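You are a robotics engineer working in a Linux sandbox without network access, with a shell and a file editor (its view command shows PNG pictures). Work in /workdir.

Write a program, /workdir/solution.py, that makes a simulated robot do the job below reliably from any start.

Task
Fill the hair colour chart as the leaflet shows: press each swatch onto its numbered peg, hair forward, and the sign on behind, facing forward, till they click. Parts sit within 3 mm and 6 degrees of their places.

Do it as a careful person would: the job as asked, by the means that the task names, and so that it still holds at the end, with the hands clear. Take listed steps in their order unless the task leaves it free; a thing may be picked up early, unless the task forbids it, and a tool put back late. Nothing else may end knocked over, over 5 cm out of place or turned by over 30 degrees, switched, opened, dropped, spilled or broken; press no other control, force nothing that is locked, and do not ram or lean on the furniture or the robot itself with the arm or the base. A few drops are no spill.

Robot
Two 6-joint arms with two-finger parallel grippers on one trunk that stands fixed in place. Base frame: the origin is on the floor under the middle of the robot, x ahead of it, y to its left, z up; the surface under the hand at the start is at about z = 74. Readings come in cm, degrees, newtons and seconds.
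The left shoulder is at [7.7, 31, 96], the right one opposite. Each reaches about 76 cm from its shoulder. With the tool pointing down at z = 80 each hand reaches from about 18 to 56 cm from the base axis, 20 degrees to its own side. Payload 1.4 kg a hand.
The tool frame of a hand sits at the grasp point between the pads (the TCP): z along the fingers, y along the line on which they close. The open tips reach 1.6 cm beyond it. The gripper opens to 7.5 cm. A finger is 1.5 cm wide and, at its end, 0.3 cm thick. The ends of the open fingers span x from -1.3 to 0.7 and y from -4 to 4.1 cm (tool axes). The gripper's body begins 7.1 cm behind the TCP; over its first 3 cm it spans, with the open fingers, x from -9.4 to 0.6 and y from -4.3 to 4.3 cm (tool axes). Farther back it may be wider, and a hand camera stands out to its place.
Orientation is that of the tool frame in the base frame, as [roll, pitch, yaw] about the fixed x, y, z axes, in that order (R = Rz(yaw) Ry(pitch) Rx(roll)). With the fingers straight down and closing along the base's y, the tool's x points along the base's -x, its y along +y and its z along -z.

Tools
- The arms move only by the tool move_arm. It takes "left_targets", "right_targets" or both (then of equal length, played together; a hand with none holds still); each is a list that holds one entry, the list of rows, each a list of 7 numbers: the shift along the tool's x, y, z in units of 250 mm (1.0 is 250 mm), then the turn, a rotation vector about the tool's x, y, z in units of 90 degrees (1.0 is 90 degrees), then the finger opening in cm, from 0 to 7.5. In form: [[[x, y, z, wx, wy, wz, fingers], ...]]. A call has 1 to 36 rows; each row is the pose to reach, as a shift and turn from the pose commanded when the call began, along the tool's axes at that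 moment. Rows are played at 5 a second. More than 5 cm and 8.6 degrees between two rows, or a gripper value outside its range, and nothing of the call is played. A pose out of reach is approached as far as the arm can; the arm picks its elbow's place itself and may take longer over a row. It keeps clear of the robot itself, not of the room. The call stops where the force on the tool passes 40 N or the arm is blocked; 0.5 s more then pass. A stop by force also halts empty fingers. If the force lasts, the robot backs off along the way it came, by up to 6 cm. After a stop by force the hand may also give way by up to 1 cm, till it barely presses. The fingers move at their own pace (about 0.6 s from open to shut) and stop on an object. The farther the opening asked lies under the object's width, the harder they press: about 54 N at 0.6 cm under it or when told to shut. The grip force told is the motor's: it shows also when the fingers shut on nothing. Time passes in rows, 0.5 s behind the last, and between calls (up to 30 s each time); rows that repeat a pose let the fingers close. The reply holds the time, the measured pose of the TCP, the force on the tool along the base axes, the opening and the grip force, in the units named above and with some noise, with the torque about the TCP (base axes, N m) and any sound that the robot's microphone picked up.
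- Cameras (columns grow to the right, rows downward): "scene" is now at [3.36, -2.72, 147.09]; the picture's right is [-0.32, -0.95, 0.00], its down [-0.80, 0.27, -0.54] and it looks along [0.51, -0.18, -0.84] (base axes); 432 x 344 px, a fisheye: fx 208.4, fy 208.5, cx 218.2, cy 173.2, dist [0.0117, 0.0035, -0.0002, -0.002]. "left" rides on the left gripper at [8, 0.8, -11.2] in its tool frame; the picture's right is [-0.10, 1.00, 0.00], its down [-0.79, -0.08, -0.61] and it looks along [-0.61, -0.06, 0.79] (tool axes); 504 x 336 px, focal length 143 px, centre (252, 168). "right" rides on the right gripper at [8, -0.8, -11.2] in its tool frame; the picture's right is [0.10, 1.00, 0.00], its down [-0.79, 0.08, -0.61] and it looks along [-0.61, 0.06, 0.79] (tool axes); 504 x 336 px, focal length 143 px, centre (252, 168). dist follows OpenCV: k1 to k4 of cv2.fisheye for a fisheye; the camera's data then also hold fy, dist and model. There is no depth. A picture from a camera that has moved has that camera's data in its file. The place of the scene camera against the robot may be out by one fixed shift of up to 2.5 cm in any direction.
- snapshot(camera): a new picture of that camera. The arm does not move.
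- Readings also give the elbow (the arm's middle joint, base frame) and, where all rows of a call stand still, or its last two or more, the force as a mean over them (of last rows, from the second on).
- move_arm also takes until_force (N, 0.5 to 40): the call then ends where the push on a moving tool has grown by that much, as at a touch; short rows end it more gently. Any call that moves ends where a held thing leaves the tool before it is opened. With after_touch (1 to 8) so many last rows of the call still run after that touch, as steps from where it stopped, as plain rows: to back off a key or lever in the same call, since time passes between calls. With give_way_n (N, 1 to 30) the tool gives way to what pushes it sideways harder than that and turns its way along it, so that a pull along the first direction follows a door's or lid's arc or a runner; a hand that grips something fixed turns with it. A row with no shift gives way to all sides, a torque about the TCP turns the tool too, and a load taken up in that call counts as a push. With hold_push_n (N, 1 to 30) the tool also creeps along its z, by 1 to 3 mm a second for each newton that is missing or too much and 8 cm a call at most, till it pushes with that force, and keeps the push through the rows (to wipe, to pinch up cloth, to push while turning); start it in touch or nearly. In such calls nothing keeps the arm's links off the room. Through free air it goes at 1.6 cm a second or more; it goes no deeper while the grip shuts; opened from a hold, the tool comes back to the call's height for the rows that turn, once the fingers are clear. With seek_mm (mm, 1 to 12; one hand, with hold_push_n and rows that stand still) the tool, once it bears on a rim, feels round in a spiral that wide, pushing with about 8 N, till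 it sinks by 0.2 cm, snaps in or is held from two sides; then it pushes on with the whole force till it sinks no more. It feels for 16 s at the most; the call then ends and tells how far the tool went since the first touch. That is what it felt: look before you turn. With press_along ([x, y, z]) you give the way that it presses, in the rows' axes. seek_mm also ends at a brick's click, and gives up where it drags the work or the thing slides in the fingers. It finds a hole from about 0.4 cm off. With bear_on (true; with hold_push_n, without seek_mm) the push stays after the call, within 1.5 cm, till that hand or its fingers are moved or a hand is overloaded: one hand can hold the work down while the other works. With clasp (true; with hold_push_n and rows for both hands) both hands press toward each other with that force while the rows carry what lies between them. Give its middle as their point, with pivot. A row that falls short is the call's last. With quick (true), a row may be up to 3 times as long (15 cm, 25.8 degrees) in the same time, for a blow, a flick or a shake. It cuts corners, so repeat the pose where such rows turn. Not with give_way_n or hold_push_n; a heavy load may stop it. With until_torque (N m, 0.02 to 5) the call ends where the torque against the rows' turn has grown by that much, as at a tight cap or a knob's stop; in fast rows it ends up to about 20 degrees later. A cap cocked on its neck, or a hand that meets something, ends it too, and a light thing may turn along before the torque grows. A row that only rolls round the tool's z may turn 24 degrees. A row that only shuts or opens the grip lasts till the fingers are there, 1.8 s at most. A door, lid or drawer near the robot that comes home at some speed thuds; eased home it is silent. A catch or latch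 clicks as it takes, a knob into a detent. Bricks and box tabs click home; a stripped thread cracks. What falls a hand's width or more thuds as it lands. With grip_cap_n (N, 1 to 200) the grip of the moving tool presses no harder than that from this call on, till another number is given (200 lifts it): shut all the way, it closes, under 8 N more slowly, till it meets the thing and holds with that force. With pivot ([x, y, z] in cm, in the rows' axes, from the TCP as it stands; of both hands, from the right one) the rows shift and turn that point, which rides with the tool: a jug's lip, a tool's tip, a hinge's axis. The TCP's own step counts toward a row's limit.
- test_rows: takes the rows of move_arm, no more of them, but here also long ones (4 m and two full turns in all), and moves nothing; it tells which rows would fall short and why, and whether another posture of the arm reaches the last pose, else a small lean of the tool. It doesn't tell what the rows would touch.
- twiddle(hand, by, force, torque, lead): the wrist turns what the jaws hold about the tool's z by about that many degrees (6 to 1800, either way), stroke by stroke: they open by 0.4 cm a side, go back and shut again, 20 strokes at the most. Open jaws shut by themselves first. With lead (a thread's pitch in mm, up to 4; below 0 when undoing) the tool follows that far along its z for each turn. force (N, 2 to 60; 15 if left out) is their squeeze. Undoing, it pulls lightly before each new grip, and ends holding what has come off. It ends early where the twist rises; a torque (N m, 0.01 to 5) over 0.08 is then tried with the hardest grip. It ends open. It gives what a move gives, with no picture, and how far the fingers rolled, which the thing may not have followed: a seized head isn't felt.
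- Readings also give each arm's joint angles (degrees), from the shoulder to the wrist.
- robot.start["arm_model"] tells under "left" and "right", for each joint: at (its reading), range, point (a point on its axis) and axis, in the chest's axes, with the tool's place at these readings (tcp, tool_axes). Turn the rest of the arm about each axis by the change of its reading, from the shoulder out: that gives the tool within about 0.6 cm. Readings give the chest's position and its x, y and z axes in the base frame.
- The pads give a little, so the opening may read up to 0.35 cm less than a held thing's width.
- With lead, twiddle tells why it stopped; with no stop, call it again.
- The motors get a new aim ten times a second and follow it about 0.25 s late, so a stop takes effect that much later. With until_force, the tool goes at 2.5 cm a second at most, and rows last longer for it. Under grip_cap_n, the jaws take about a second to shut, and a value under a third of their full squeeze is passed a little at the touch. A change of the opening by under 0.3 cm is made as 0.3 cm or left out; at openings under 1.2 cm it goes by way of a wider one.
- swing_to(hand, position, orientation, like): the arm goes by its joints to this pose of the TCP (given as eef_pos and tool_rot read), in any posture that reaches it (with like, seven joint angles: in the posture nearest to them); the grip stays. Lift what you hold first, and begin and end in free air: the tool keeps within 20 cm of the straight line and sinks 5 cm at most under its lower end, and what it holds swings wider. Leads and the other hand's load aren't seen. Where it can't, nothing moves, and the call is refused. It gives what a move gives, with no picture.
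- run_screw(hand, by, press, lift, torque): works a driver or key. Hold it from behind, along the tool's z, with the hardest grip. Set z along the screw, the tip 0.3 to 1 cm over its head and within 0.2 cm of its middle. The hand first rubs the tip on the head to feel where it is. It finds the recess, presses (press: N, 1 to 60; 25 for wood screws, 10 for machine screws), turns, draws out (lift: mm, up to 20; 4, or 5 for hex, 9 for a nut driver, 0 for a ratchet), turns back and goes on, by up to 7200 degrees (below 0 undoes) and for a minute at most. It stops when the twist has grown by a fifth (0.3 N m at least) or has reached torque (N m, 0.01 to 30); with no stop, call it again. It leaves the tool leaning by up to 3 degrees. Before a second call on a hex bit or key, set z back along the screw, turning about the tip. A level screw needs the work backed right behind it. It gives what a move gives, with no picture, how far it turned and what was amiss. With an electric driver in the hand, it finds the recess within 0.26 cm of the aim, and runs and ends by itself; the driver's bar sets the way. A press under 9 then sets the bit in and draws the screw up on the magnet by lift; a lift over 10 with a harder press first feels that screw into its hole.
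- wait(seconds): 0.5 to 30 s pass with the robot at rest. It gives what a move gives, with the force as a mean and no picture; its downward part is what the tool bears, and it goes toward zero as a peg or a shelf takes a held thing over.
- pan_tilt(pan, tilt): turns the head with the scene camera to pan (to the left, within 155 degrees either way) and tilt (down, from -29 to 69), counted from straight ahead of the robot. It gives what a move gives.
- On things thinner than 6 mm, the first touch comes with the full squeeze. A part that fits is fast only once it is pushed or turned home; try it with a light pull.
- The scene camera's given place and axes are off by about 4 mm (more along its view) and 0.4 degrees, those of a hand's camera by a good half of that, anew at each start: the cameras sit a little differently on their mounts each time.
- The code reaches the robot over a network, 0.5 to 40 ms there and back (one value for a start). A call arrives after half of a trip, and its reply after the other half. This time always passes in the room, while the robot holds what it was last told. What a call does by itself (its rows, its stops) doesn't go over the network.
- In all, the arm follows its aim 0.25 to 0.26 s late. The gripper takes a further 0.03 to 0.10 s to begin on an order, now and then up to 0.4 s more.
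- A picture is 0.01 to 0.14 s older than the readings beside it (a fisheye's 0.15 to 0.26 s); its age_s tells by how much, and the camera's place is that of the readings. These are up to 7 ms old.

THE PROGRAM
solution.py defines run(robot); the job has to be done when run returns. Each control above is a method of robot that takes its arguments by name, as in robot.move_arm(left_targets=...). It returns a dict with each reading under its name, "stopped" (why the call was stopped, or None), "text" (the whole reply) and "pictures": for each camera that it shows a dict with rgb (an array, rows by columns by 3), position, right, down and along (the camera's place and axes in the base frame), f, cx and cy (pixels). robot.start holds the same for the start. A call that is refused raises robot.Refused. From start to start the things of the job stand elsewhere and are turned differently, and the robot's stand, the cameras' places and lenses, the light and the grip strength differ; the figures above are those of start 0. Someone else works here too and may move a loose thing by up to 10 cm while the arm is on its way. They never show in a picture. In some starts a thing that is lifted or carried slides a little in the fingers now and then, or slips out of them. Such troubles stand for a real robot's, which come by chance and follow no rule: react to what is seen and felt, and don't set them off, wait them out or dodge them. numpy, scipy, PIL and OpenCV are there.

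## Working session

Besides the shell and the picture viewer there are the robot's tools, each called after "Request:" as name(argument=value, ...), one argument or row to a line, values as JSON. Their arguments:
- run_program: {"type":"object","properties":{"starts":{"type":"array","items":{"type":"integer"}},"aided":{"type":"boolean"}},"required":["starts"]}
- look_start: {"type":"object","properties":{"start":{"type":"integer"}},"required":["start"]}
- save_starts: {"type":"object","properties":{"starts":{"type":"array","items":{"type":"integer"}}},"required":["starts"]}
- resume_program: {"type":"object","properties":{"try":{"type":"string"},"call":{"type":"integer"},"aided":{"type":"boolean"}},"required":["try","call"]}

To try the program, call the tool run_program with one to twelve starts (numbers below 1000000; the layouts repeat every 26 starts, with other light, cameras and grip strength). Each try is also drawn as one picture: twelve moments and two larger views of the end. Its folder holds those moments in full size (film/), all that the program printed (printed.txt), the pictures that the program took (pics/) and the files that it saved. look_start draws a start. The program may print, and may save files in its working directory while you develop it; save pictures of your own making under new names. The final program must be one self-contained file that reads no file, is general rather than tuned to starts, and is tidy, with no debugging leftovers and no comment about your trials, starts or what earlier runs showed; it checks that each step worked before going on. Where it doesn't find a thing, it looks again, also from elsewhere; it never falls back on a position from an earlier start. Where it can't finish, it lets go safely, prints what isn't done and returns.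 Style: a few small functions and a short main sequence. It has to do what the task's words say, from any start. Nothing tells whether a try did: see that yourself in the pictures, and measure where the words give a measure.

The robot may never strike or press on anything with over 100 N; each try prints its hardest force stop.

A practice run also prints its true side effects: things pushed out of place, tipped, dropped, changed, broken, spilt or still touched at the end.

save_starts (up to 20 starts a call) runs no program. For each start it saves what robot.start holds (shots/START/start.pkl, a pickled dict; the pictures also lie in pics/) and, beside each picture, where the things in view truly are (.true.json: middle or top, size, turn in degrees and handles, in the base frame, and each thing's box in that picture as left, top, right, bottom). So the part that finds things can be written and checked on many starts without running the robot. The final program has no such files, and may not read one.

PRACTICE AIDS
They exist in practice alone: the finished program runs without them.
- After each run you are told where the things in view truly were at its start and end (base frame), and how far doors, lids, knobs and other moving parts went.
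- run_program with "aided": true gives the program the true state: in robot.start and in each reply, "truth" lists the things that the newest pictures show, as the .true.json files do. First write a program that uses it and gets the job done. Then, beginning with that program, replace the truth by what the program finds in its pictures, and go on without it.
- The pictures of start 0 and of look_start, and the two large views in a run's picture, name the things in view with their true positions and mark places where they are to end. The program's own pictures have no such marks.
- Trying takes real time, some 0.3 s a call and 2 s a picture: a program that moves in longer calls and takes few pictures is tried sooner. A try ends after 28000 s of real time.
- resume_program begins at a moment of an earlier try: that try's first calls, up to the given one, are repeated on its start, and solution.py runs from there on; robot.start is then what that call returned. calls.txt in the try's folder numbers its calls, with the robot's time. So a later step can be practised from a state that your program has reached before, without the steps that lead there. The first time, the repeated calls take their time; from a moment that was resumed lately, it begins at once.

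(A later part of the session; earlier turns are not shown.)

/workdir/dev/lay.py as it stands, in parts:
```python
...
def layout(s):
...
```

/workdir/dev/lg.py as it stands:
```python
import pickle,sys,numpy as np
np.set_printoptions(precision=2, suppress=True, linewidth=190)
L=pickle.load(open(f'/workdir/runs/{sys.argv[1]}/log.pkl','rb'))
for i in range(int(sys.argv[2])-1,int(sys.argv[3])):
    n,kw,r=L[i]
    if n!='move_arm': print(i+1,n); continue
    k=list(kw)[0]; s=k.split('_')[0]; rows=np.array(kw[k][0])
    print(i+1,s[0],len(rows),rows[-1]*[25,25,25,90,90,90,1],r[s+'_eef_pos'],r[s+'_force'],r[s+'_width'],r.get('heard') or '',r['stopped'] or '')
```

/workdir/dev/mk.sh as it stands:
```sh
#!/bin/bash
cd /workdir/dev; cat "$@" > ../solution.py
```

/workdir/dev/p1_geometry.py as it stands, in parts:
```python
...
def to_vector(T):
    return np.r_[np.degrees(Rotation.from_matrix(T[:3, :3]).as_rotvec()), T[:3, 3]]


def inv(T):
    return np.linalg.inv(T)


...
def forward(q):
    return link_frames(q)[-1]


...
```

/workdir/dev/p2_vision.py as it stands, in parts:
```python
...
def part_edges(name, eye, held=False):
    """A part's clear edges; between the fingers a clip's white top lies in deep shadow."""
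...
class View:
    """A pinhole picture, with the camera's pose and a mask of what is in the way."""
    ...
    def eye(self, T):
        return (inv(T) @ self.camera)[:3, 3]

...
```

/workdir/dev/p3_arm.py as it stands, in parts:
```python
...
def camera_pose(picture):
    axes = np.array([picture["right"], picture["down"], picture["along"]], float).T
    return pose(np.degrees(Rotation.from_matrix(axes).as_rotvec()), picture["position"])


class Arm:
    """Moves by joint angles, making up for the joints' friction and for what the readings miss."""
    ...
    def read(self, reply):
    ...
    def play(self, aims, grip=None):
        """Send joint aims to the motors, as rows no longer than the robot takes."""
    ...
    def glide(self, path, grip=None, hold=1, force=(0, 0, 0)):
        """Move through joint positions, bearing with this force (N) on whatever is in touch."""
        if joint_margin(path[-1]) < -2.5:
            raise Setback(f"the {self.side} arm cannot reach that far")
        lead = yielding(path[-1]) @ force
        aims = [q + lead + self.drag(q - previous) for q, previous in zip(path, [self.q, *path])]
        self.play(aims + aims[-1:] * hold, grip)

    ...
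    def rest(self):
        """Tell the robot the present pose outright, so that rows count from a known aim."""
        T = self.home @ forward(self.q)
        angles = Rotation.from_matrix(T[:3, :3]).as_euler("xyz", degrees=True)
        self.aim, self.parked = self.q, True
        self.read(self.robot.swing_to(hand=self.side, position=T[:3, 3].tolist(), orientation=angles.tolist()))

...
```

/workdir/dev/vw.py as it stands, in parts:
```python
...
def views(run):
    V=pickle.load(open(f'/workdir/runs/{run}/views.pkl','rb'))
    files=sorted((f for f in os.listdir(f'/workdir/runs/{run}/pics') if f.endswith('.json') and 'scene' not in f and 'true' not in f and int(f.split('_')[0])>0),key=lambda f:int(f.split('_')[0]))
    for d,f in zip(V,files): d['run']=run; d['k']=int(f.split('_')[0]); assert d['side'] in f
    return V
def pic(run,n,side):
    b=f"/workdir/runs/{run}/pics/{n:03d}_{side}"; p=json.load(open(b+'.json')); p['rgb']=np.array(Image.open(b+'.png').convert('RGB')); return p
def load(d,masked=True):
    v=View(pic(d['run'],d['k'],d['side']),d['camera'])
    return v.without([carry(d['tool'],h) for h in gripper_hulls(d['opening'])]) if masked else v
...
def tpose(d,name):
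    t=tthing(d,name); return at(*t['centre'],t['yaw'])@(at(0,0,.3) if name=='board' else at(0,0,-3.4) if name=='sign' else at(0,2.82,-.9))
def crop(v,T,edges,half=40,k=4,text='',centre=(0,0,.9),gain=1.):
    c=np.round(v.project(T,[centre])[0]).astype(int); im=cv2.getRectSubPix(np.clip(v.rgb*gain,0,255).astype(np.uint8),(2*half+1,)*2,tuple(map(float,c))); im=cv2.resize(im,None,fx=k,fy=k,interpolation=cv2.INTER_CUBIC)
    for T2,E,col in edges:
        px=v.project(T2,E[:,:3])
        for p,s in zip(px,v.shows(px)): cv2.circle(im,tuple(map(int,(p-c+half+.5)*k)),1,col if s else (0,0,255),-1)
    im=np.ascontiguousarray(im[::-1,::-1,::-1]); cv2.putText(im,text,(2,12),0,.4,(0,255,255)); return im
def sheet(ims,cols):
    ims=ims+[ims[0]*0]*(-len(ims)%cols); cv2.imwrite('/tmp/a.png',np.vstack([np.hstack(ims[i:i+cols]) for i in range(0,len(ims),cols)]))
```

```bash
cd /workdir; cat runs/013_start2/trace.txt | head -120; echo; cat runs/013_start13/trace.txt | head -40
```

```text
7 survey [51.22  0.08] -90 missing [] off ['platinum']
39 calib left [ 0.4  -0.16 -0.    2.15  1.19 -0.73 -0.01 -0.47 -0.73  4.97  0.59  1.42  0.05  0.03  0.27  0.18]
73 calib right [-0.2  -0.89  0.   -0.14  1.65 -0.14  0.16 -0.14 -0.08 -0.95  1.96 -1.61  0.06  0.06  0.17  0.14]
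79 survey [51.22  0.08] -90 missing [] off ['platinum']
79 BOARD [-5.  0.]
104  pulled [-4.28  0.  ] -88
104 PICK black left (0, 0, 25, 0, 0)
107  part share 1.00/30 [-2.23 -0.07  0.01  0.01]
110  part share 1.00/30 [ 0.1  -0.03 -0.07  0.02]
114  held 1.83 [ 0.5   0.   -0.   -0.    0.2   0.05]
114 SEAT black
115    HEARD None stopped in row 1 (left hand): the held thing left the tool; the commanded pose is now the measured one
115   SETBACK in seat the left arm was stopped: stopped in row 1 (left hand): the held thing left the tool; the commanded pose is now the measured one share 1.00/30
122 survey [47.2  0.2] -88 missing [] off ['platinum']
122 PICK black left (0, 0, 25, 0, 0)
125  part share 1.00/30 [-0.65 -0.01 -0.6   0.01]
128  part share 1.00/30 [ 0.64  0.04 -0.15  0.05]
133  held 2.52 [ 0.06  0.   -0.   -0.    0.07  0.01]
133 SEAT black
136  load share 1.00/17 [-0.25  0.   -0.    0.    0.02 -0.02] 2.52
136  place share 0.98/309 [-0.92 -0.07 -0.12 -0.15 -0.27  3.22] true[-0.06 -0.15  3.2  -0.  ] tilt 1
141  load share 1.00/17 [-0.24  0.    0.    0.    0.03 -0.02] 2.52
141  place share 0.97/282 [-0.53  0.09  0.13 -0.14 -0.02  1.45] true[-0.05  0.05  1.4  -0.  ] tilt 0
142  DROP True calls 1 [ 0.07 -0.04  0.23 -0.14  0.    0.05]
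146    HEARD snap None
147  PRESS True calls 5 [ 0.02 -0.12  0.19 -0.12 -0.03 -0.04]
151 PICK chestnut right (0, 0, 30, 0, 0)
154  part share 1.00/30 [ 2.39  0.2  -0.29  0.02]
157  part share 1.00/30 [ 0.47 -0.01 -0.01 -0.01]
163  held 2.52 [ 0.29 -0.   -0.    0.    0.05  0.28]
163 SEAT chestnut
166  load share 0.44/7 [-0. -0. -0. -0.  0.  0.] 2.52
166  place share 0.97/254 [-0.04 -0.1   0.23 -0.1  -0.15  3.41] true[-0.05 -0.02  3.4  -0.  ] tilt 0
170  load share 0.67/10 [-0.07  0.01 -0.   -0.   -0.05 -0.04] 2.52
170  place share 0.98/242 [-0.26  0.05  0.2  -0.09 -0.13  1.65] true[-0.05  0.08  1.6  -0.  ] tilt 0
171  DROP True calls 1 [-0.38 -0.11  0.28 -0.01 -0.18  0.12]
176    HEARD snap None
177  PRESS True calls 6 [-0.01 -0.39  0.19  0.04 -0.16  0.03]
179 BOARD [-1.  0.]
202  pulled [-5.22 -0.21] -88
202 PICK copper left (0, 0, 15, 0, 0)
205  part share 1.00/30 [-2.57 -0.3  -0.18  0.03]
208  part share 1.00/30 [ 0.22 -0.   -0.02  0.02]
212  held 2.52 [ 0.01 -0.    0.    0.    0.16  0.07]
212 SEAT copper
215  load share 0.12/2 [-0.  0. -0.  0.  0.  0.] 2.49
215  place share 0.99/285 [-0.27  0.23 -0.44  0.22 -0.39  3.58] true[ 0.25 -0.1   2.1  -0.  ] tilt 16
220  load share 0.18/3 [-0.  0. -0.  0.  0.  0.] 2.49
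220  place share 0.95/261 [ 0.08 -0.23 -0.02  0.17 -0.03  2.14] true[ 0.16  0.2   0.8  -0.  ] tilt 12
223  DROP False calls 3 [ 0.95 -0.68 -0.01  0.2   0.4   1.55]
228  load share 0.18/3 [-0.  0. -0.  0.  0.  0.] 2.49
228  place share 0.99/267 [-0.23  0.09 -0.11 -0.09 -0.17  1.5 ] true[-0.05 -0.09  0.4  -0.  ] tilt 6
231  DROP False calls 3 [-0.13  0.01 -0.12  0.01 -0.02  0.89]
235  load share 0.24/4 [-0.  0. -0.  0.  0.  0.] 2.49
235  place share 0.97/256 [ 0.18 -0.16 -0.11  0.13  0.16  1.63] true[ 0.16  0.2   0.8  -0.  ] tilt 1
238  DROP False calls 3 [ 1.43 -0.76 -0.08  0.41  0.63  1.55]
242  load share 0.18/3 [-0.  0. -0.  0.  0.  0.] 2.49
242  place share 0.97/264 [-0.18 -0.11  0.15  0.01 -0.09  1.84] true[ 0.05 -0.09  1.   -0.  ] tilt 0
245  DROP False calls 3 [ 0.15 -0.18  0.05  0.02  0.18  0.93]
251  load share 0.12/2 [-0.  0. -0.  0.  0.  0.] 2.49
251  place share 0.96/256 [ 0.22 -0.14  0.06  0.26  0.13  1.62] true[ 0.26  0.1   0.8  -0.  ] tilt 0
254  DROP False calls 3 [ 1.06 -0.86  0.03  0.35  0.49  1.48]
258  load share 0.41/7 [-0.  0. -0.  0.  0.  0.] 2.49
258  place share 0.97/262 [ 0.   -0.07  0.05 -0.06 -0.08  1.45] true[-0.05 -0.09  0.6  -0.  ] tilt 0
261  DROP False calls 3 [ 0.   -0.44 -0.32  0.16 -0.05  0.92]
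266  load share 0.18/3 [-0.  0. -0.  0.  0.  0.] 2.49
266  place share 0.98/248 [ 0.11 -0.03 -0.08  0.03  0.42  1.64] true[ 0.07  0.41  0.8  -0.  ] tilt 0
269  DROP False calls 3 [ 1.41 -0.96  0.05  0.34  0.58  1.54]
274  load share 0.47/8 [-0.  0. -0.  0.  0.  0.] 2.49
274  place share 0.98/263 [ 0.57 -0.03  0.22  0.01 -0.08  1.41] true[ 0.   -0.09  0.6   1.  ] tilt 1
277  DROP False calls 3 [ 0.65 -0.08 -0.19  0.02  0.28  0.86]
278   SETBACK in seat the copper did not go onto its peg share 0.98/263
285 survey [46.47  0.24] -88 missing ['copper'] off ['platinum']
285 SEAT copper
288  load share 0.35/6 [-0.  0. -0.  0.  0.  0.] 2.49
288  place share 0.97/279 [ 0.02 -0.16  0.11 -0.03 -0.22  3.66] true[-0.05 -0.19  2.9  -0.  ] tilt 0
293  load share 0.18/3 [-0.  0. -0.  0.  0.  0.] 2.49
293  place share 0.97/261 [-0.13  0.07  0.3  -0.04 -0.06  1.27] true[-0.1  -0.09  0.5   1.  ] tilt 0
296  DROP False calls 3 [-0.04 -0.12 -0.2  -0.03 -0.04  0.87]
299  load share 0.29/5 [-0.  0. -0.  0.  0.  0.] 2.49
299  place share 0.97/261 [-0.31  0.05 -0.1  -0.1  -0.13  1.66] true[-0.05 -0.09  0.9  -0.  ] tilt 1
302  DROP False calls 3 [-0.03 -0.11 -0.2  -0.03 -0.01  0.89]
306  load share 0.18/3 [-0.  0. -0.  0.  0.  0.] 2.49
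306  place share 0.97/257 [ 0.04 -0.12  0.07  0.12  0.17  1.81] true[ 0.16  0.2   1.   -0.  ] tilt 0
309  DROP False calls 3 [ 1.09 -0.89 -0.02  0.31  0.61  1.5 ]
313  load share 0.12/2 [-0.  0. -0.  0.  0.  0.] 2.49
313  place share 0.98/263 [ 0.31  0.22  0.05  0.01 -0.06  1.39] true[ 0.05 -0.09  0.6  -0.  ] tilt 0
316  DROP False calls 3 [ 0.3  -0.23 -0.25  0.12  0.08  0.9 ]
320  load share 0.18/3 [-0.  0. -0.  0.  0.  0.] 2.49
320  place share 0.96/261 [-0.06 -0.1   0.31 -0.   -0.04  1.65] true[ 0.   -0.09  0.9   1.  ] tilt 0
323  DROP False calls 3 [ 0.13  0.16 -0.22 -0.27  0.05  0.84]
326  load share 0.24/4 [-0.  0. -0.  0.  0.  0.] 2.49
326  place share 0.99/263 [ 0.05  0.39 -0.26 -0.05 -0.07  1.42] true[-0.05 -0.09  0.6  -0.  ] tilt 1
329  DROP False calls 3 [-0.07 -0.37 -0.23  0.14 -0.03  0.91]
334  load share 0.18/3 [-0.  0. -0.  0.  0.  0.] 2.49
334  place share 0.98/254 [-0.24 -0.11 -0.01  0.    0.25  1.6 ] true[ 0.06  0.21  0.8  -0.  ] tilt 0
337  DROP False calls 3 [ 1.18 -0.95  0.1   0.25  0.51  1.48]
342  load share 0.24/4 [-0.  0. -0.  0.  0.  0.] 2.49
342  place share 0.99/270 [ 0.23  0.14  0.14 -0.12 -0.25  1.6 ] true[-0.06 -0.29  0.8  -0.  ] tilt 0
345  DROP False calls 3 [ 0.69 -0.04  0.06 -0.04  0.27  0.82]
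346   SETBACK in seat the copper did not go onto its peg share 0.99/270
353 survey [46.46  0.23] -88 missing ['copper'] off ['platinum']
353 SEAT copper
356  load share 0.29/5 [-0.  0. -0.  0.  0.  0.] 2.49
356  place share 0.99/284 [-0.32 -0.05  0.21 -0.15 -0.38  3.71] true[-0.21 -0.39  3.    1.  ] tilt 1
361  load share 0.18/3 [-0.  0. -0.  0.  0.  0.] 2.49
361  place share 0.96/256 [-0.06 -0.08 -0.18  0.08  0.05  1.76] true[ 0.05  0.01  1.   -0.  ] tilt 0
364  DROP False calls 3 [-0.01 -0.13 -0.08  0.05  0.01  0.85]
367  load share 0.18/3 [-0.  0. -0.  0.  0.  0.] 2.49
367  place share 0.97/262 [-0.4   0.12 -0.04 -0.06 -0.1   1.64] true[-0.05 -0.09  0.9  -0.  ] tilt 1
370  DROP False calls 3 [ 0.15 -0.27 -0.11  0.04 -0.04  0.86]
374  load share 0.18/3 [-0.  0. -0.  0.  0.  0.] 2.49
374  place share 0.96/248 [ 0.43 -0.2   0.11  0.01  0.39  1.73] true[ 0.07  0.41  1.   -0.  ] tilt 0
377  DROP False calls 3 [ 1.17 -1.05 -0.06  0.35  0.52  1.47]
381  load share 0.29/5 [-0.  0. -0.  0.  0.  0.] 2.49
381  place share 0.98/266 [ 0.05  0.06 -0.13 -0.04 -0.27  1.57] true[-0.06 -0.29  0.8  -0.  ] tilt 0
384  DROP False calls 3 [ 0.32 -0.31 -0.33  0.14  0.15  0.83]
390  load share 0.24/4 [-0.  0. -0.  0.  0.  0.] 2.49
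390  place share 0.97/261 [-0.28  0.15  0.31 -0.04  0.    1.32] true[-0.1   0.01  0.6   1.  ] tilt 1
393  DROP False calls 3 [-0.13  0.39 -0.09 -0.28  0.03  0.86]

7 survey [42.94 -1.8 ] -91 missing [] off []
40 calib left [ 0.05 -0.35  0.    0.49 -0.11 -0.16  0.14 -0.36 -0.24  3.17 -0.39  0.86  0.04  0.08  0.33  0.18]
74 calib right [-0.22 -0.66  0.   -0.2  -0.18 -0.25  0.17 -0.03 -0.26  0.95 -0.44  0.34  0.04  0.07  0.17  0.17]
80 survey [42.94 -1.8 ] -91 missing [] off []
80 PICK black left (0, 0, 30, 0, 0)
83   SETBACK in see_part the black is not lying as expected share 0.37/11
90 survey [42.93 -1.8 ] -91 missing [] off []
90 PICK black left (0, 0, 30, 0, 0)
93  part share 1.00/30 [ 0.95 -1.31  0.62  0.22]
93   SETBACK in pick the black needs another grasp share 1.00/30
100 survey [42.94 -1.8 ] -91 missing [] off []
100 PICK black left (0, 0, 30, 0, 0)
103   SETBACK in see_part the black is not lying as expected share 0.53/16
110 survey [42.94 -1.8 ] -91 missing [] off []
110 PICK black left (0, 0, 30, 0, 0)
113  part share 1.00/30 [ 0.82 -1.24  0.6   0.2 ]
113   SETBACK in pick the black needs another grasp share 1.00/30
120 survey [42.94 -1.8 ] -91 missing [] off []
120 PICK black left (0, 0, 30, 0, 0)
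123   SETBACK in see_part the black is not lying as expected share 0.03/1
130 survey [42.94 -1.8 ] -91 missing [] off []
130 PICK black left (0, 0, 30, 0, 0)
133   SETBACK in see_part the black is not lying as expected share 0.50/15
140 survey [42.94 -1.8 ] -91 missing [] off []
140 PICK black left (0, 0, 30, 0, 0)
143   SETBACK in see_part the black is not lying as expected share 0.23/7
150 survey [42.94 -1.8 ] -91 missing [] off []
150 PICK black left (0, 0, 30, 0, 0)
153   SETBACK in see_part the black is not lying as expected share 0.30/9
160 survey [42.94 -1.8 ] -91 missing [] off []
160 PICK black left (0, 0, 30, 0, 0)
163   SETBACK in see_part the black is not lying as expected share 0.53/16
170 survey [42.94 -1.8 ] -91 missing [] off []
170 PICK black left (0, 0, 30, 0, 0)
173  part share 1.00/30 [ 1.63 -1.26  0.63  0.19]
173   SETBACK in pick the black needs another grasp share 1.00/30
180 survey [42.94 -1.8 ] -91 missing [] off []
180 PICK black left (0, 0, 30, 0, 0)
183  part share 1.00/30 [ 1.66 -1.26  0.61  0.18]
186  part share 1.00/30 [-0.16 -0.32  0.39  0.22]
```

```bash
cd /workdir/dev; cat > t1.py <<'E'
from vw import *
import sys
ims=[]
run=sys.argv[1]; ns=[int(a) for a in sys.argv[2].split(',')]; half=int(sys.argv[3]) if len(sys.argv)>3 else 45
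for d in views(run):
    if d['n'] in ns:
        v=load(d); name=d['load'] or d['name']
        if name is None: continue
        T=d['tool']@d['held'] if d['load'] else d['parts'][name]; E=part_edges(name,v.eye(T),bool(d['load']))
        ims.append(crop(v,T,[(T,E,(255,0,0))],half,int(380/(2*half)),f"{d['n']} {name}",gain=1.5))
sheet(ims,4)
E
rm -f /tmp/a.png; python3 t1.py 013_start2 136,141,166,170,215,220,228,258 && python3 lg.py 013_start2 110 116;  python3 lg.py 013_start2 208 216
```

```text
110 snapshot
111 l 2 [ 1.83 -0.27  2.12 -0.6   0.7  -0.09  4.4 ] [61.55, 38.25, 78.9] [1.3, -0.7, 1.6] 4.38  
112 l 2 [ 0.89 -0.11  1.45  0.5   0.12  0.27  4.4 ] [61.47, 38.08, 77.11] [2.6, 0.1, 0.0] 4.38  
113 l 4 [-0.88  0.09 -0.77  0.01 -0.73 -0.03  0.  ] [61.4, 38.14, 77.12] [-2.6, -1.5, 0.6] 2.52  
114 l 3 [-2.55 -0.13 -3.91  0.3  -0.9  -0.12  0.  ] [61.37, 38.17, 80.48] [-4.2, -0.4, -1.1] 1.83  
115 l 13 [ 17.3  -21.87 -10.23  10.26   1.28  15.76   0.  ] [61.39, 38.11, 80.5] [0.8, 1.3, -0.5] 0.0  stopped in row 1 (left hand): the held thing left the tool; the commanded pose is now the measured one
116 l 4 [-0.  0.  0. -0.  0. -0.  3.] [61.39, 38.1, 80.5] [0.5, -0.3, 0.0] 3.0  
208 snapshot
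209 l 2 [ 1.12  0.19  2.22 -0.12  0.64 -0.89  4.4 ] [47.09, 28.36, 78.41] [2.4, -0.2, 0.9] 4.38  
210 l 2 [ 0.61 -0.52  1.58  0.23  0.01  1.38  4.4 ] [47.13, 28.12, 76.72] [-1.2, -0.2, 2.2] 4.38  
211 l 4 [-0.54  0.19 -0.5  -0.04 -0.94 -0.6   0.  ] [47.13, 28.22, 76.76] [1.3, 0.0, -0.2] 2.52  
212 l 3 [-1.83  0.06 -3.9  -0.01 -0.91 -0.03  0.  ] [47.1, 28.23, 80.14] [-1.5, 0.2, -1.8] 2.52  
213 l 13 [ -3.56 -27.82   1.06   0.47   1.62  -4.76   0.  ] [50.92, 0.2, 81.9] [3.2, -1.6, 0.2] 2.49  
214 l 1 [-0.18 -0.16 -0.42  0.58 -0.25  0.29  0.  ] [50.87, 0.25, 81.92] [-6.3, 4.7, -0.7] 2.49  
215 snapshot
216 l 2 [ 0.69  1.08  2.97 -0.75  0.76 -0.86  0.  ] [51.18, 0.48, 80.58] [0.1, -0.1, 3.6] 2.49  
```

View /tmp/a.png

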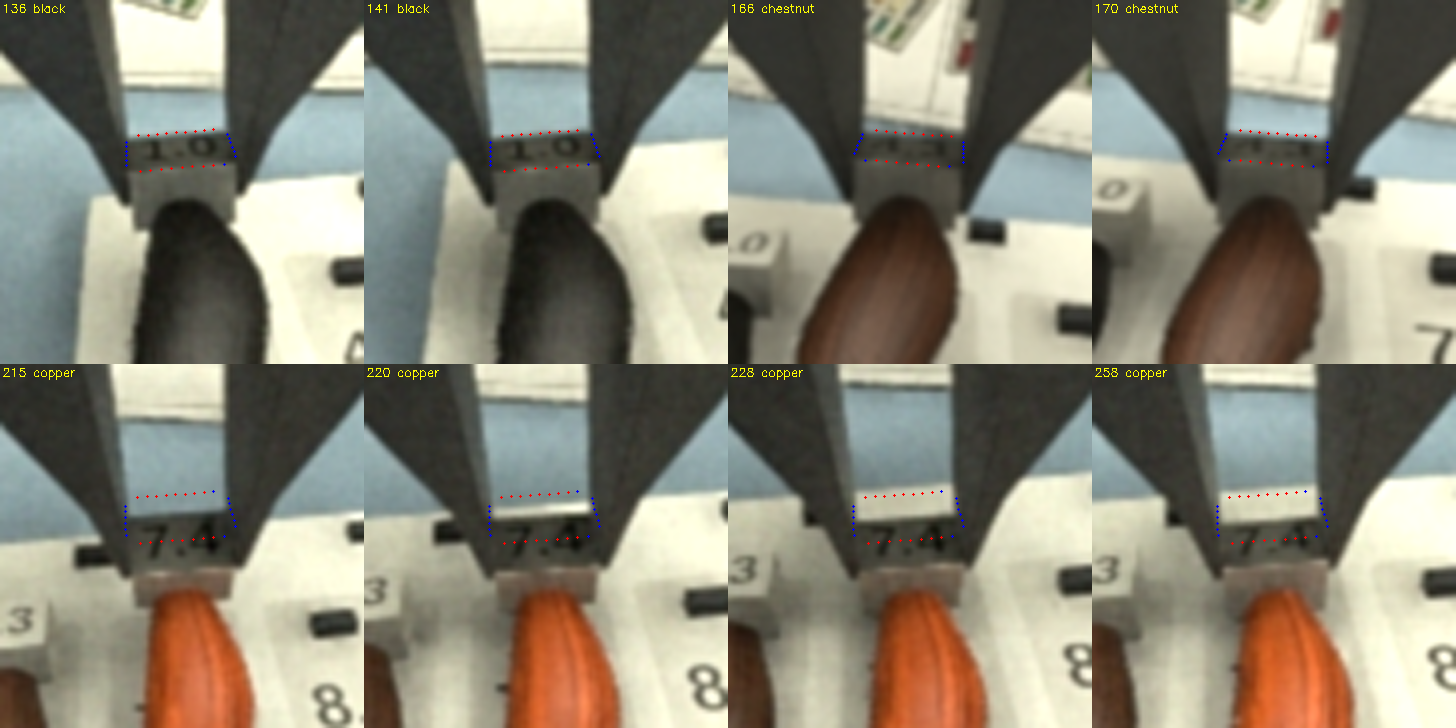

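```bash
cd /workdir/dev
rm -f /tmp/a.png; python3 t1.py 013_start13 83,93,103,123,133,153,183,186 60; tail -22 ../runs/013_start2/trace.txt | cut -c1-150 | head -5;  grep -n HEARD ../runs/013_start2/trace.txt; cat lay.py
```

```text
405  load share 0.12/2 [-0.  0. -0.  0.  0.  0.] 2.49
405  place share 0.97/248 [ 0.11 -0.    0.03 -0.01  0.32  1.56] true[-0.04  0.31  0.8  -0.  ] tilt 0
408  DROP False calls 3 [ 1.22 -0.86 -0.06  0.34  0.5   1.46]
412  load share 0.24/4 [-0.  0. -0.  0.  0.  0.] 2.49
412  place share 0.99/269 [-0.02 -0.04 -0.01 -0.05 -0.32  1.56] true[-0.06 -0.39  0.8  -0.  ] tilt 0
12:115    HEARD None stopped in row 1 (left hand): the held thing left the tool; the commanded pose is now the measured one
25:146    HEARD snap None
37:176    HEARD snap None
129:414    HEARD snap None
132:419    HEARD thud stopped in row 29 (left hand): the held thing left the tool; the commanded pose is now the measured one
import json,glob,numpy as np,cv2,sys
exec(open('/workdir/dev/p1_geometry.py').read()+open('/workdir/dev/p2_vision.py').read())
def things(s):
    d={}
    for f in glob.glob(f'/workdir/shots/{s}/pics/*.true.json'):
        for t in json.load(open(f))['things']: d[t['name']]=t
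    return d
def layout(s):
    L={}
    for n,t in things(s).items():
        T=at(*t['centre'],t['yaw'])
        if 'board' in n: L['board']=T@at(0,0,.3)
        elif 'sign' in n: L[SIGN]=T@at(0,0,-3.4); L['sign_t']=t
        elif 'swatch' in n: L[n.replace(' hair swatch','')]=T@at(0,2.82,-.9)
        else: L[n]=t
    return L
if __name__=='__main__':
    k=3.0; ims=[]
    for s in range(26):
        L=layout(s); im=np.full((int(70*k),int(110*k),3),255,np.uint8)
        P=lambda p:np.round(np.c_[(55-p[:,1])*k,(92-p[:,0])*k]).astype(np.int32)
        def poly(T,p,c,fill=True):
            h=cv2.convexHull(P(carry(T,p))); (cv2.fillConvexPoly(im,h,c) if fill else cv2.polylines(im,[h],True,c))
        for sg in(1,-1):
            for r in(50,62): cv2.circle(im,tuple(map(int,P(np.array([[6,30*sg]]))[0])),int(r*k),(200,220,200))
        poly(L['board'],corners((0,0,0),BOARD_SIZE),(0,0,0),False)
        for n in SWATCHES:
            poly(L['board']@at(*PLACES[n]),corners((0,0,0),PEG_SIZE),(0,0,0))
            if n in L: poly(L[n],hair_hull(n),(120,180,250)); poly(L[n],corners((0,0,0),CLIP_SIZE),(0,0,200))
        poly(L['board']@at(*PLACES[SIGN]),corners((0,0,0),SIGN_FOOT),(200,0,200),False)
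        if SIGN in L: poly(L[SIGN],corners((0,0,0),SIGN_FOOT),(200,0,200))
        cv2.putText(im,f'{s} n={len(L)}',(3,12),0,.45,(0,0,0)); ims.append(im)
    ims+=[ims[0]*0]*4
    cv2.imwrite('/tmp/a.png',np.vstack([np.hstack(ims[i:i+5]) for i in range(0,30,5)]))
```

View /tmp/a.png

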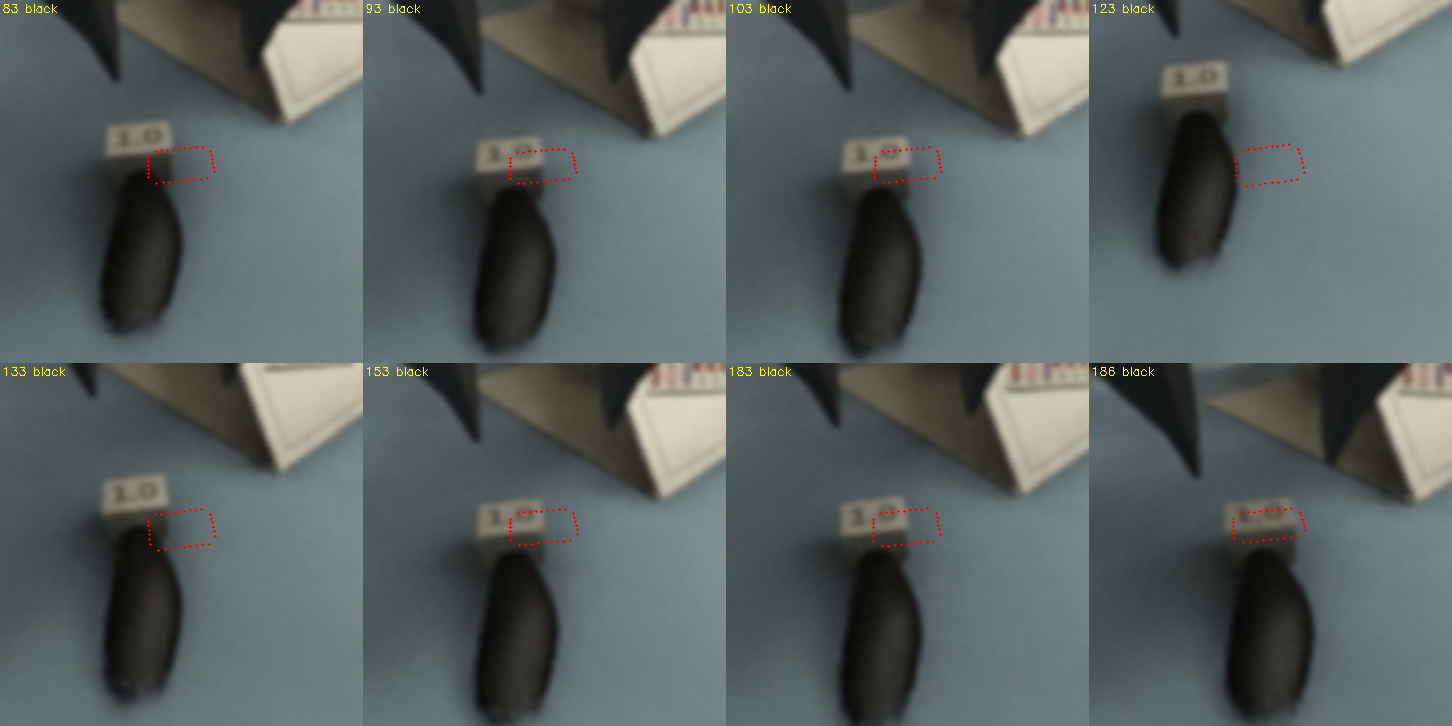

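```bash
cd /workdir/dev; cat > t2.py <<'E'
from vw import *
run='013_start13'
L=pickle.load(open(f'/workdir/runs/{run}/log.pkl','rb'))
for d in views(run):
    if d['n']>80:
        p=pic(run,d['k'],'left'); r=L[d['n']-2][2]
        print(d['n'],d['q'],r['left_joint angles'],r['left_eef_pos'],d['tool'][:3,3],to_vector(inv(tpose(d,'black'))@d['parts']['black'])[2:5],p.get('age_s'),np.array(p['position']))
E
python3 t2.py; python3 lg.py 013_start13 80 93;  python3 lg.py 013_start13 120 123; cat ../runs/011_start13/trace.txt | head -12
```

```text
83 [ 9.78 72.09 28.19 53.79 19.01 35.2 ] [-9.8, 72.1, 0.0, 28.2, 53.8, 71.0, -35.2] [65.19, 37.14, 82.56] [64.23 37.27 81.95] [-2.    0.82 -0.86] 0.035 [54.51 44.07 87.8 ]
93 [ 9.95 71.43 30.41 52.39 19.08 35.4 ] [-9.9, 71.4, 0.0, 30.4, 52.4, 70.9, -35.4] [65.05, 37.28, 82.14] [64.09 37.34 81.53] [-2.    0.82 -0.86] 0.049 [54.38 44.2  87.43]
103 [ 9.76 71.2  30.79 52.29 19.11 35.3 ] [-9.8, 71.2, 0.0, 30.8, 52.3, 70.9, -35.3] [65.02, 37.06, 82.17] [64.06 37.18 81.56] [-2.    0.82 -0.86] 0.042 [54.38 44.   87.47]
113 [10.22 70.95 29.43 52.91 19.39 35.5 ] [-10.2, 70.9, 0.0, 29.4, 52.9, 70.6, -35.5] [65.3, 37.53, 83.13] [64.35 37.56 82.5 ] [-2.    0.82 -0.86] 0.039 [54.55 44.44 88.24]
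123 [ 9.99 71.91 26.09 53.07 19.2  35.4 ] [-10.0, 71.9, 0.0, 26.1, 53.1, 70.8, -35.4] [66.25, 37.5, 84.05] [65.31 37.55 83.36] [-2.    0.82 -0.86] 0.026 [55.27 44.38 88.68]
133 [10.04 70.48 27.68 53.18 19.09 35.3 ] [-10.0, 70.5, 0.0, 27.7, 53.2, 70.9, -35.3] [65.93, 37.52, 84.56] [64.99 37.55 83.88] [-2.    0.82 -0.86] 0.046 [55.01 44.37 89.33]
143 [10.13 72.94 25.18 54.74 19.19 35.31] [-10.1, 72.9, 0.0, 25.2, 54.8, 70.8, -35.3] [65.67, 37.55, 83.29] [64.74 37.5  82.65] [-2.    0.82 -0.86] 0.027 [54.79 44.39 88.23]
153 [ 9.8  70.89 30.91 51.51 19.1  35.  ] [-9.8, 70.9, 0.0, 30.9, 51.5, 70.9, -35.0] [65.34, 37.14, 82.51] [64.38 37.26 81.88] [-2.    0.82 -0.86] 0.027 [54.59 44.04 87.64]
163 [ 9.87 72.17 27.47 53.27 18.91 35.3 ] [-9.9, 72.2, 0.0, 27.5, 53.3, 71.1, -35.3] [65.63, 37.34, 82.95] [64.68 37.42 82.31] [-2.    0.82 -0.86] 0.052 [54.78 44.23 87.91]
173 [10.05 70.86 28.93 53.21 19.21 35.2 ] [-10.1, 70.8, 0.0, 28.9, 53.2, 70.8, -35.2] [65.39, 37.4, 83.45] [64.44 37.46 82.81] [-2.    0.82 -0.86] 0.038 [54.6  44.27 88.54]
183 [ 9.71 69.7  32.19 50.99 19.2  35.2 ] [-9.7, 69.7, 0.0, 32.2, 51.0, 70.8, -35.2] [65.35, 37.04, 83.05] [64.39 37.17 82.41] [-2.    0.92 -1.03] 0.035 [54.59 44.   88.15]
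186 [10.59 75.61 26.5  49.39 18.8  34.2 ] [-10.6, 75.6, 0.0, 26.5, 49.4, 71.2, -34.2] [66.53, 38.24, 80.53] [65.6  38.11 79.84] [-0.34 -0.32 -0.38] 0.031 [55.48 44.8  85.39]
198 [10.06 71.08 28.41 52.55 19.2  35.2 ] [-10.1, 71.0, 0.0, 28.4, 52.6, 70.8, -35.2] [65.79, 37.48, 83.62] [64.84 37.55 82.95] [-2.    0.89 -0.99] 0.037 [54.92 44.34 88.54]
201 [10.93 74.53 26.63 49.23 18.99 34.7 ] [-10.9, 74.5, 0.0, 26.6, 49.2, 71.0, -34.7] [66.79, 38.64, 81.6] [65.88 38.46 80.88] [-0.64 -0.38 -0.42] 0.043 [55.64 45.22 86.24]
80 snapshot
81 l 16 [-19.68 -37.79  13.4   22.67 -26.84  73.29   4.4 ] [66.01, 37.28, 84.14] [-7.1, -2.1, -0.2] 4.4  
82 l 1 [-0.36  0.27 -0.46 -0.96 -0.39 -0.11  4.4 ] [65.19, 37.14, 82.56] [-1.0, -0.9, -1.3] 4.4  
83 snapshot
84 l 4 [ 1.4  -0.59  0.93  1.39  2.12 -0.95  5.4 ] [64.94, 37.1, 81.67] [4.2, 0.0, -0.4] 5.41  
85 l 4 [-1.62 -0.24 -5.28 -0.36 -0.11 -0.36  5.4 ] [63.72, 37.15, 87.11] [-3.0, -1.5, -1.9] 5.41  
86 l 16 [ 29.63  -9.39 -28.22 -22.28  25.36 -72.91   5.4 ] [24.63, 49.0, 96.05] [3.2, 1.7, 0.8] 5.41  
87 swing_to
88 pan_tilt
89 wait
90 snapshot
91 l 16 [-19.58 -37.84  13.46  22.61 -27.08  73.54   4.4 ] [65.87, 37.36, 83.92] [-7.0, -1.6, -1.2] 4.4  
92 l 1 [-0.1   0.26 -0.36 -0.87 -0.19 -0.07  4.4 ] [65.05, 37.28, 82.14] [5.0, 0.5, -0.1] 4.4  
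93 snapshot
120 snapshot
121 l 16 [-19.79 -37.64  13.51  22.53 -27.01  73.35   4.4 ] [66.58, 37.48, 84.95] [-6.9, -1.6, 0.1] 4.4  
122 l 1 [-1.12  0.75 -0.9  -1.86 -1.71  0.55  4.4 ] [66.25, 37.5, 84.05] [2.6, 1.7, -0.6] 4.4  
123 snapshot
7 survey [42.94 -1.81] -91 missing [] off []
40 calib left [ 0.08 -0.32 -0.    0.58  0.01 -0.17 -0.05 -0.34 -0.33  3.23 -0.38  0.87  0.04  0.08  0.32  0.16]
74 calib right [-0.23 -0.61 -0.   -0.3  -0.04 -0.21 -0.04 -0.05 -0.21  0.89 -0.43  0.33  0.04  0.07  0.14  0.13]
80 survey [42.94 -1.81] -91 missing [] off []
80 PICK black left (0, 0, 30, 0, 0)
83  part share 1.00/30 [ 1.72 -1.12  0.41  0.12]
86  part share 0.67/18 [ 2.44 -0.18  0.46  0.11]
95  held 2.53 [-0.86  0.   -0.   -0.   -0.35 -0.08]
95 SEAT black
98  load share 1.00/14 [ 1.15  0.01 -0.01  0.    0.19  0.23] 2.53
98  place share 0.93/288 [ 0.84 -0.08 -0.09 -0.04 -0.15  3.58] true[ 0.05 -0.29  3.5  -1.  ] tilt 1
101  load share 0.93/14 [-5.32 -0.01  0.   -0.   -0.11 -0.18] 2.53
```

```bash
cd /workdir/dev; python3 - <<'E'
import pickle
L=pickle.load(open('/workdir/runs/013_start13/log.pkl','rb'))
for i in (120,121): print(L[i][2]['text'][:700],'\n')
print([L[i][2].get('t') for i in range(118,125)])
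E
cat > ex7.py <<'E'
def run(robot):
    A=Arm(robot,'left'); np.set_printoptions(precision=2, suppress=True, linewidth=190); q0=A.q
    for q3 in (27,27,29,33,40):
        q=np.array([10,71-(q3-27)/2,q3,53-(q3-27)/2,19,35.])
        A.glide(list(np.linspace(A.q,q-[0,8,-8,0,0,0],14)[1:])+[q],4.4); print('aim',A.aim); print('   ',A.q,A.reply['t'])
        P=lambda p:print('      cam',to_vector(inv(A.home@forward(A.q)@A.mount)@camera_pose(p)),p.get('age_s'))
        for k in range(3):
            P(robot.snapshot(camera='left')['pictures']['left'])
            A.read(robot.wait(seconds=.5)); print('   ',A.q,A.reply['t'])
        A.play([A.q]); print('  r',A.q,A.reply['t']);P(robot.snapshot(camera='left')['pictures']['left'])
        A.read(robot.wait(seconds=.5)); print('   ',A.q,A.reply['t'])
        A.glide([q-[0,15,-15,0,0,0],q0]); A.rest()
E
./mk.sh p[1-3]_*.py ex7.py
```

```text
t: 212.4
left_eef_pos: [66.58, 37.48, 84.95]
left_tool_rot: [175.6, 35.1, 147.8]
left_force: [-6.9, -1.6, 0.1]
left_torque: [0.0, -0.02, 0.07]
left_width: 4.4
left_grasp_force: 0.2
left_joint angles: [-9.9, 70.6, 0.0, 27.1, 52.0, 70.8, -35.5]
left_elbow: [32.5, 34.61, 104.8]
right_eef_pos: [24.3, -48.18, 95.99]
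right_tool_rot: [-179.4, 0.4, 135.2]
right_force: [-0.1, 0.5, 0.1]
right_torque: [-0.01, -0.02, 0.01]
right_width: 7.5
right_grasp_force: 0.0
right_joint angles: [-44.5, 6.3, 0.0, 102.4, 70.9, 90.6, 0.3]
right_elbow: [9.5, -33.4, 122.18]
left joints allow a turn about the tool's z of: [80.0, 0.0]
chest position: [0.01, 0.0, 95.99]
chest axes: [[1.0, 0.0, 0.0], [0.0, 1.0, 0.0], [0.0, 0 

t: 213.1
left_eef_pos: [66.25, 37.5, 84.05]
left_tool_rot: [176.8, 34.1, 148.6]
left_force: [2.6, 1.7, -0.6]
left_torque: [-0.03, 0.03, -0.04]
left_width: 4.4
left_grasp_force: 0.2
left_joint angles: [-10.0, 71.9, 0.0, 26.1, 53.1, 70.8, -35.4]
left_elbow: [32.69, 34.7, 104.17]
right_eef_pos: [24.3, -48.17, 95.99]
right_tool_rot: [-179.4, 0.4, 135.2]
right_force: [-0.4, 0.8, 0.0]
right_torque: [-0.01, 0.04, -0.03]
right_width: 7.5
right_grasp_force: 0.0
right_joint angles: [-44.5, 6.3, 0.0, 102.4, 70.9, 90.6, 0.3]
right_elbow: [9.5, -33.4, 122.18]
left joints allow a turn about the tool's z of: [80.0, -10.0]
chest position: [0.01, 0.0, 95.99]
chest axes: [[1.0, 0.0, 0.0], [0.0, 1.0, 0.0], [0. 

[205.6, None, 212.4, 213.1, None, 214.5, 215.8]
```

Request:
run_program(
  starts=[13],
)

```text
start 13: the program ran to its end; ended at 66 s after 60 calls; force stops 0; side effects: none; picture: runs/014_start13/film.png
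truly, at the start (base frame, cm): colour chart board middle [43.7, -1.8, 75.1], turned -91.0 degrees; rose pink hair swatch middle [43.6, 22.5, 74.9], turned -105.0 degrees; copper hair swatch middle [39.3, 28.3, 74.9], turned -95.0 degrees; teal hair swatch middle [45.9, 37.7, 74.9], turned -60.0 degrees; platinum hair swatch middle [57.9, 19.8, 74.9], turned -86.0 degrees; cherry red hair swatch middle [54.6, 25.0, 74.9], turned -79.0 degrees; black hair swatch middle [63.8, 38.7, 74.9], turned -118.0 degrees; moss green hair swatch middle [47.5, -21.9, 74.9], turned 82.0 degrees; golden hair swatch middle [37.1, -23.8, 74.9], turned -127.0 degrees; violet hair swatch middle [42.4, -39.5, 74.9], turned -85.0 degrees; chestnut hair swatch middle [61.7, -16.3, 74.9], turned -82.0 degrees; ink blue hair swatch middle [58.1, -28.8, 74.9], turned -98.0 degrees; slate grey hair swatch middle [53.5, -36.9, 74.9], turned -104.0 degrees; hair colour sign middle [72.0, -22.2, 77.4], turned -91.0 degrees
truly, at the end (base frame, cm): colour chart board middle [43.7, -1.8, 75.1], turned -91.0 degrees; rose pink hair swatch middle [43.6, 22.5, 74.9], turned -105.0 degrees; copper hair swatch middle [39.3, 28.3, 74.9], turned -95.0 degrees; teal hair swatch middle [45.9, 37.7, 74.9], turned -60.0 degrees; platinum hair swatch middle [57.9, 19.8, 74.9], turned -86.0 degrees; cherry red hair swatch middle [54.6, 25.0, 74.9], turned -79.0 degrees; black hair swatch middle [63.8, 38.7, 74.9], turned -118.0 degrees; moss green hair swatch middle [47.5, -21.9, 74.9], turned 82.0 degrees; golden hair swatch middle [37.1, -23.8, 74.9], turned -127.0 degrees; violet hair swatch middle [42.4, -39.5, 74.9], turned -85.0 degrees; chestnut hair swatch middle [61.7, -16.3, 74.9], turned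 -82.0 degrees; ink blue hair swatch middle [58.1, -28.8, 74.9], turned -98.0 degrees; slate grey hair swatch middle [53.5, -36.9, 74.9], turned -104.0 degrees; hair colour sign middle [72.0, -22.2, 77.4], turned -91.0 degrees
  cam [-0.06  0.02 -0.03  0.01 -0.01 -0.05] 0.043
    [10.1  71.81 25.03 53.64 18.6  35.1 ] 6.1
      cam [-0.03  0.02 -0.05 -0.01 -0.01 -0.05] 0.048
    [10.1  71.82 25.03 53.63 18.6  35.1 ] 7.2
  r [10.12 72.63 24.31 54.6  18.59 35.1 ] 7.9
      cam [ 0.05  0.   -0.11 -0.   -0.04 -0.06] 0.047
    [10.14 72.63 24.55 54.66 18.59 35.1 ] 8.9
aim [10.   71.61 26.42 53.   19.   35.  ]
    [ 9.86 69.95 28.8  50.96 18.71 34.8 ] 17.5
      cam [ 0.   -0.03 -0.02  0.01  0.03 -0.07] 0.03
    [ 9.9  70.09 28.63 51.35 18.8  34.89] 18.5
      cam [ 0.02  0.03  0.01 -0.    0.01 -0.04] 0.034
    [ 9.9  70.1  28.62 51.33 18.8  34.9 ] 19.6
      cam [ 0.03  0.03 -0.01 -0.    0.02 -0.05] 0.049
    [ 9.9  70.09 28.62 51.34 18.8  34.89] 20.6
  r [ 9.87 71.05 28.14 51.52 18.78 34.9 ] 21.3
      cam [-0.01  0.03 -0.03 -0.    0.   -0.03] 0.038
    [ 9.86 71.04 28.3  51.48 18.78 34.91] 22.4
aim [10.   70.6  28.42 52.   19.   35.  ]
    [10.03 69.33 29.71 51.16 18.5  34.89] 30.8
      cam [-0.03  0.01 -0.03  0.02 -0.01 -0.06] 0.025
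    [10.05 69.41 29.11 51.42 18.49 34.9 ] 31.8
      cam [-0.03 -0.02 -0.05  0.02  0.02 -0.04] 0.039
    [10.05 69.41 29.11 51.42 18.49 34.9 ] 32.9
      cam [-0.04 -0.02 -0.05  0.02  0.02 -0.04] 0.053
    [10.05 69.42 29.1  51.4  18.49 34.9 ] 33.9
  r [10.08 70.48 29.01 52.03 18.51 34.89] 34.7
      cam [-0.17  0.07  0.11  0.05  0.1  -0.02] 0.043
    [10.06 70.37 29.11 51.93 18.51 34.89] 35.8
aim [10.   68.6  32.42 50.   19.   35.  ]
    [10.13 67.92 34.49 49.17 18.79 35.11] 44.2
      cam [-0.03 -0.04 -0.03 -0.01  0.01 -0.07] 0.049
    [10.1  68.01 31.86 49.74 18.8  35.11] 45.2
      cam [ 0.01 -0.01 -0.07 -0.    0.   -0.08] 0.054
    [10.09 68.04 31.81 49.78 18.8  35.1 ] 46.3
      cam [ 0.    0.   -0.06  0.   -0.   -0.08] 0.025
    [10.09 68.04 31.81 49.78 18.8  35.1 ] 47.3
  r [10.18 67.91 31.73 49.93 18.81 35.1 ] 48.0
      cam [-0.07  0.01 -0.01  0.    0.01 -0.03] 0.024
    [10.18 67.88 31.71 49.92 18.81 35.1 ] 49.1
aim [10.   65.11 39.42 46.5  19.   35.  ]
    [ 9.96 64.5  40.1  46.11 18.91 34.8 ] 57.3
      cam [-0.06 -0.02  0.04  0.04  0.01 -0.04] 0.031
    [ 9.96 64.54 39.96 46.03 18.91 34.91] 58.3
      cam [ 0.    0.01 -0.11 -0.01  0.01 -0.06] 0.035
    [ 9.96 64.56 39.9  46.06 18.91 34.9 ] 59.4
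      cam [ 0.    0.01 -0.11 -0.01  0.01 -0.07] 0.04
    [ 9.95 64.57 39.89 46.04 18.91 34.91] 60.4
  r [ 9.9  64.91 38.78 46.57 18.9  34.8 ] 61.1
      cam [ 0.08 -0.07 -0.07 -0.01 -0.06 -0.05] 0.039
    [ 9.98 64.94 39.2  46.48 18.9  34.8 ] 62.2
```

```bash
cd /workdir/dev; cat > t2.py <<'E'
from vw import *
def show(run,ks,name='black',s=13):
    ims=[]
    T=layout(s)[name]
    for k in ks:
        p=pic(run,k,'left'); v=View(p,camera_pose(p))
        ims.append(crop(v,T,[(T,part_edges(name,v.eye(T)),(255,0,0))],50,2,f'{k}',gain=1.5))
    return ims
f=lambda run:sorted(int(f[:3]) for f in os.listdir(f'/workdir/runs/{run}/pics') if f.endswith('left.json') and f[:3]!='000')
ims=show('014_start13',f('014_start13'))+show('013_start13',[k for k in f('013_start13') if k>80][:12])
sheet(ims,8)
E
rm -f /tmp/a.png; python3 t2.py
```

```text
(no output)
```

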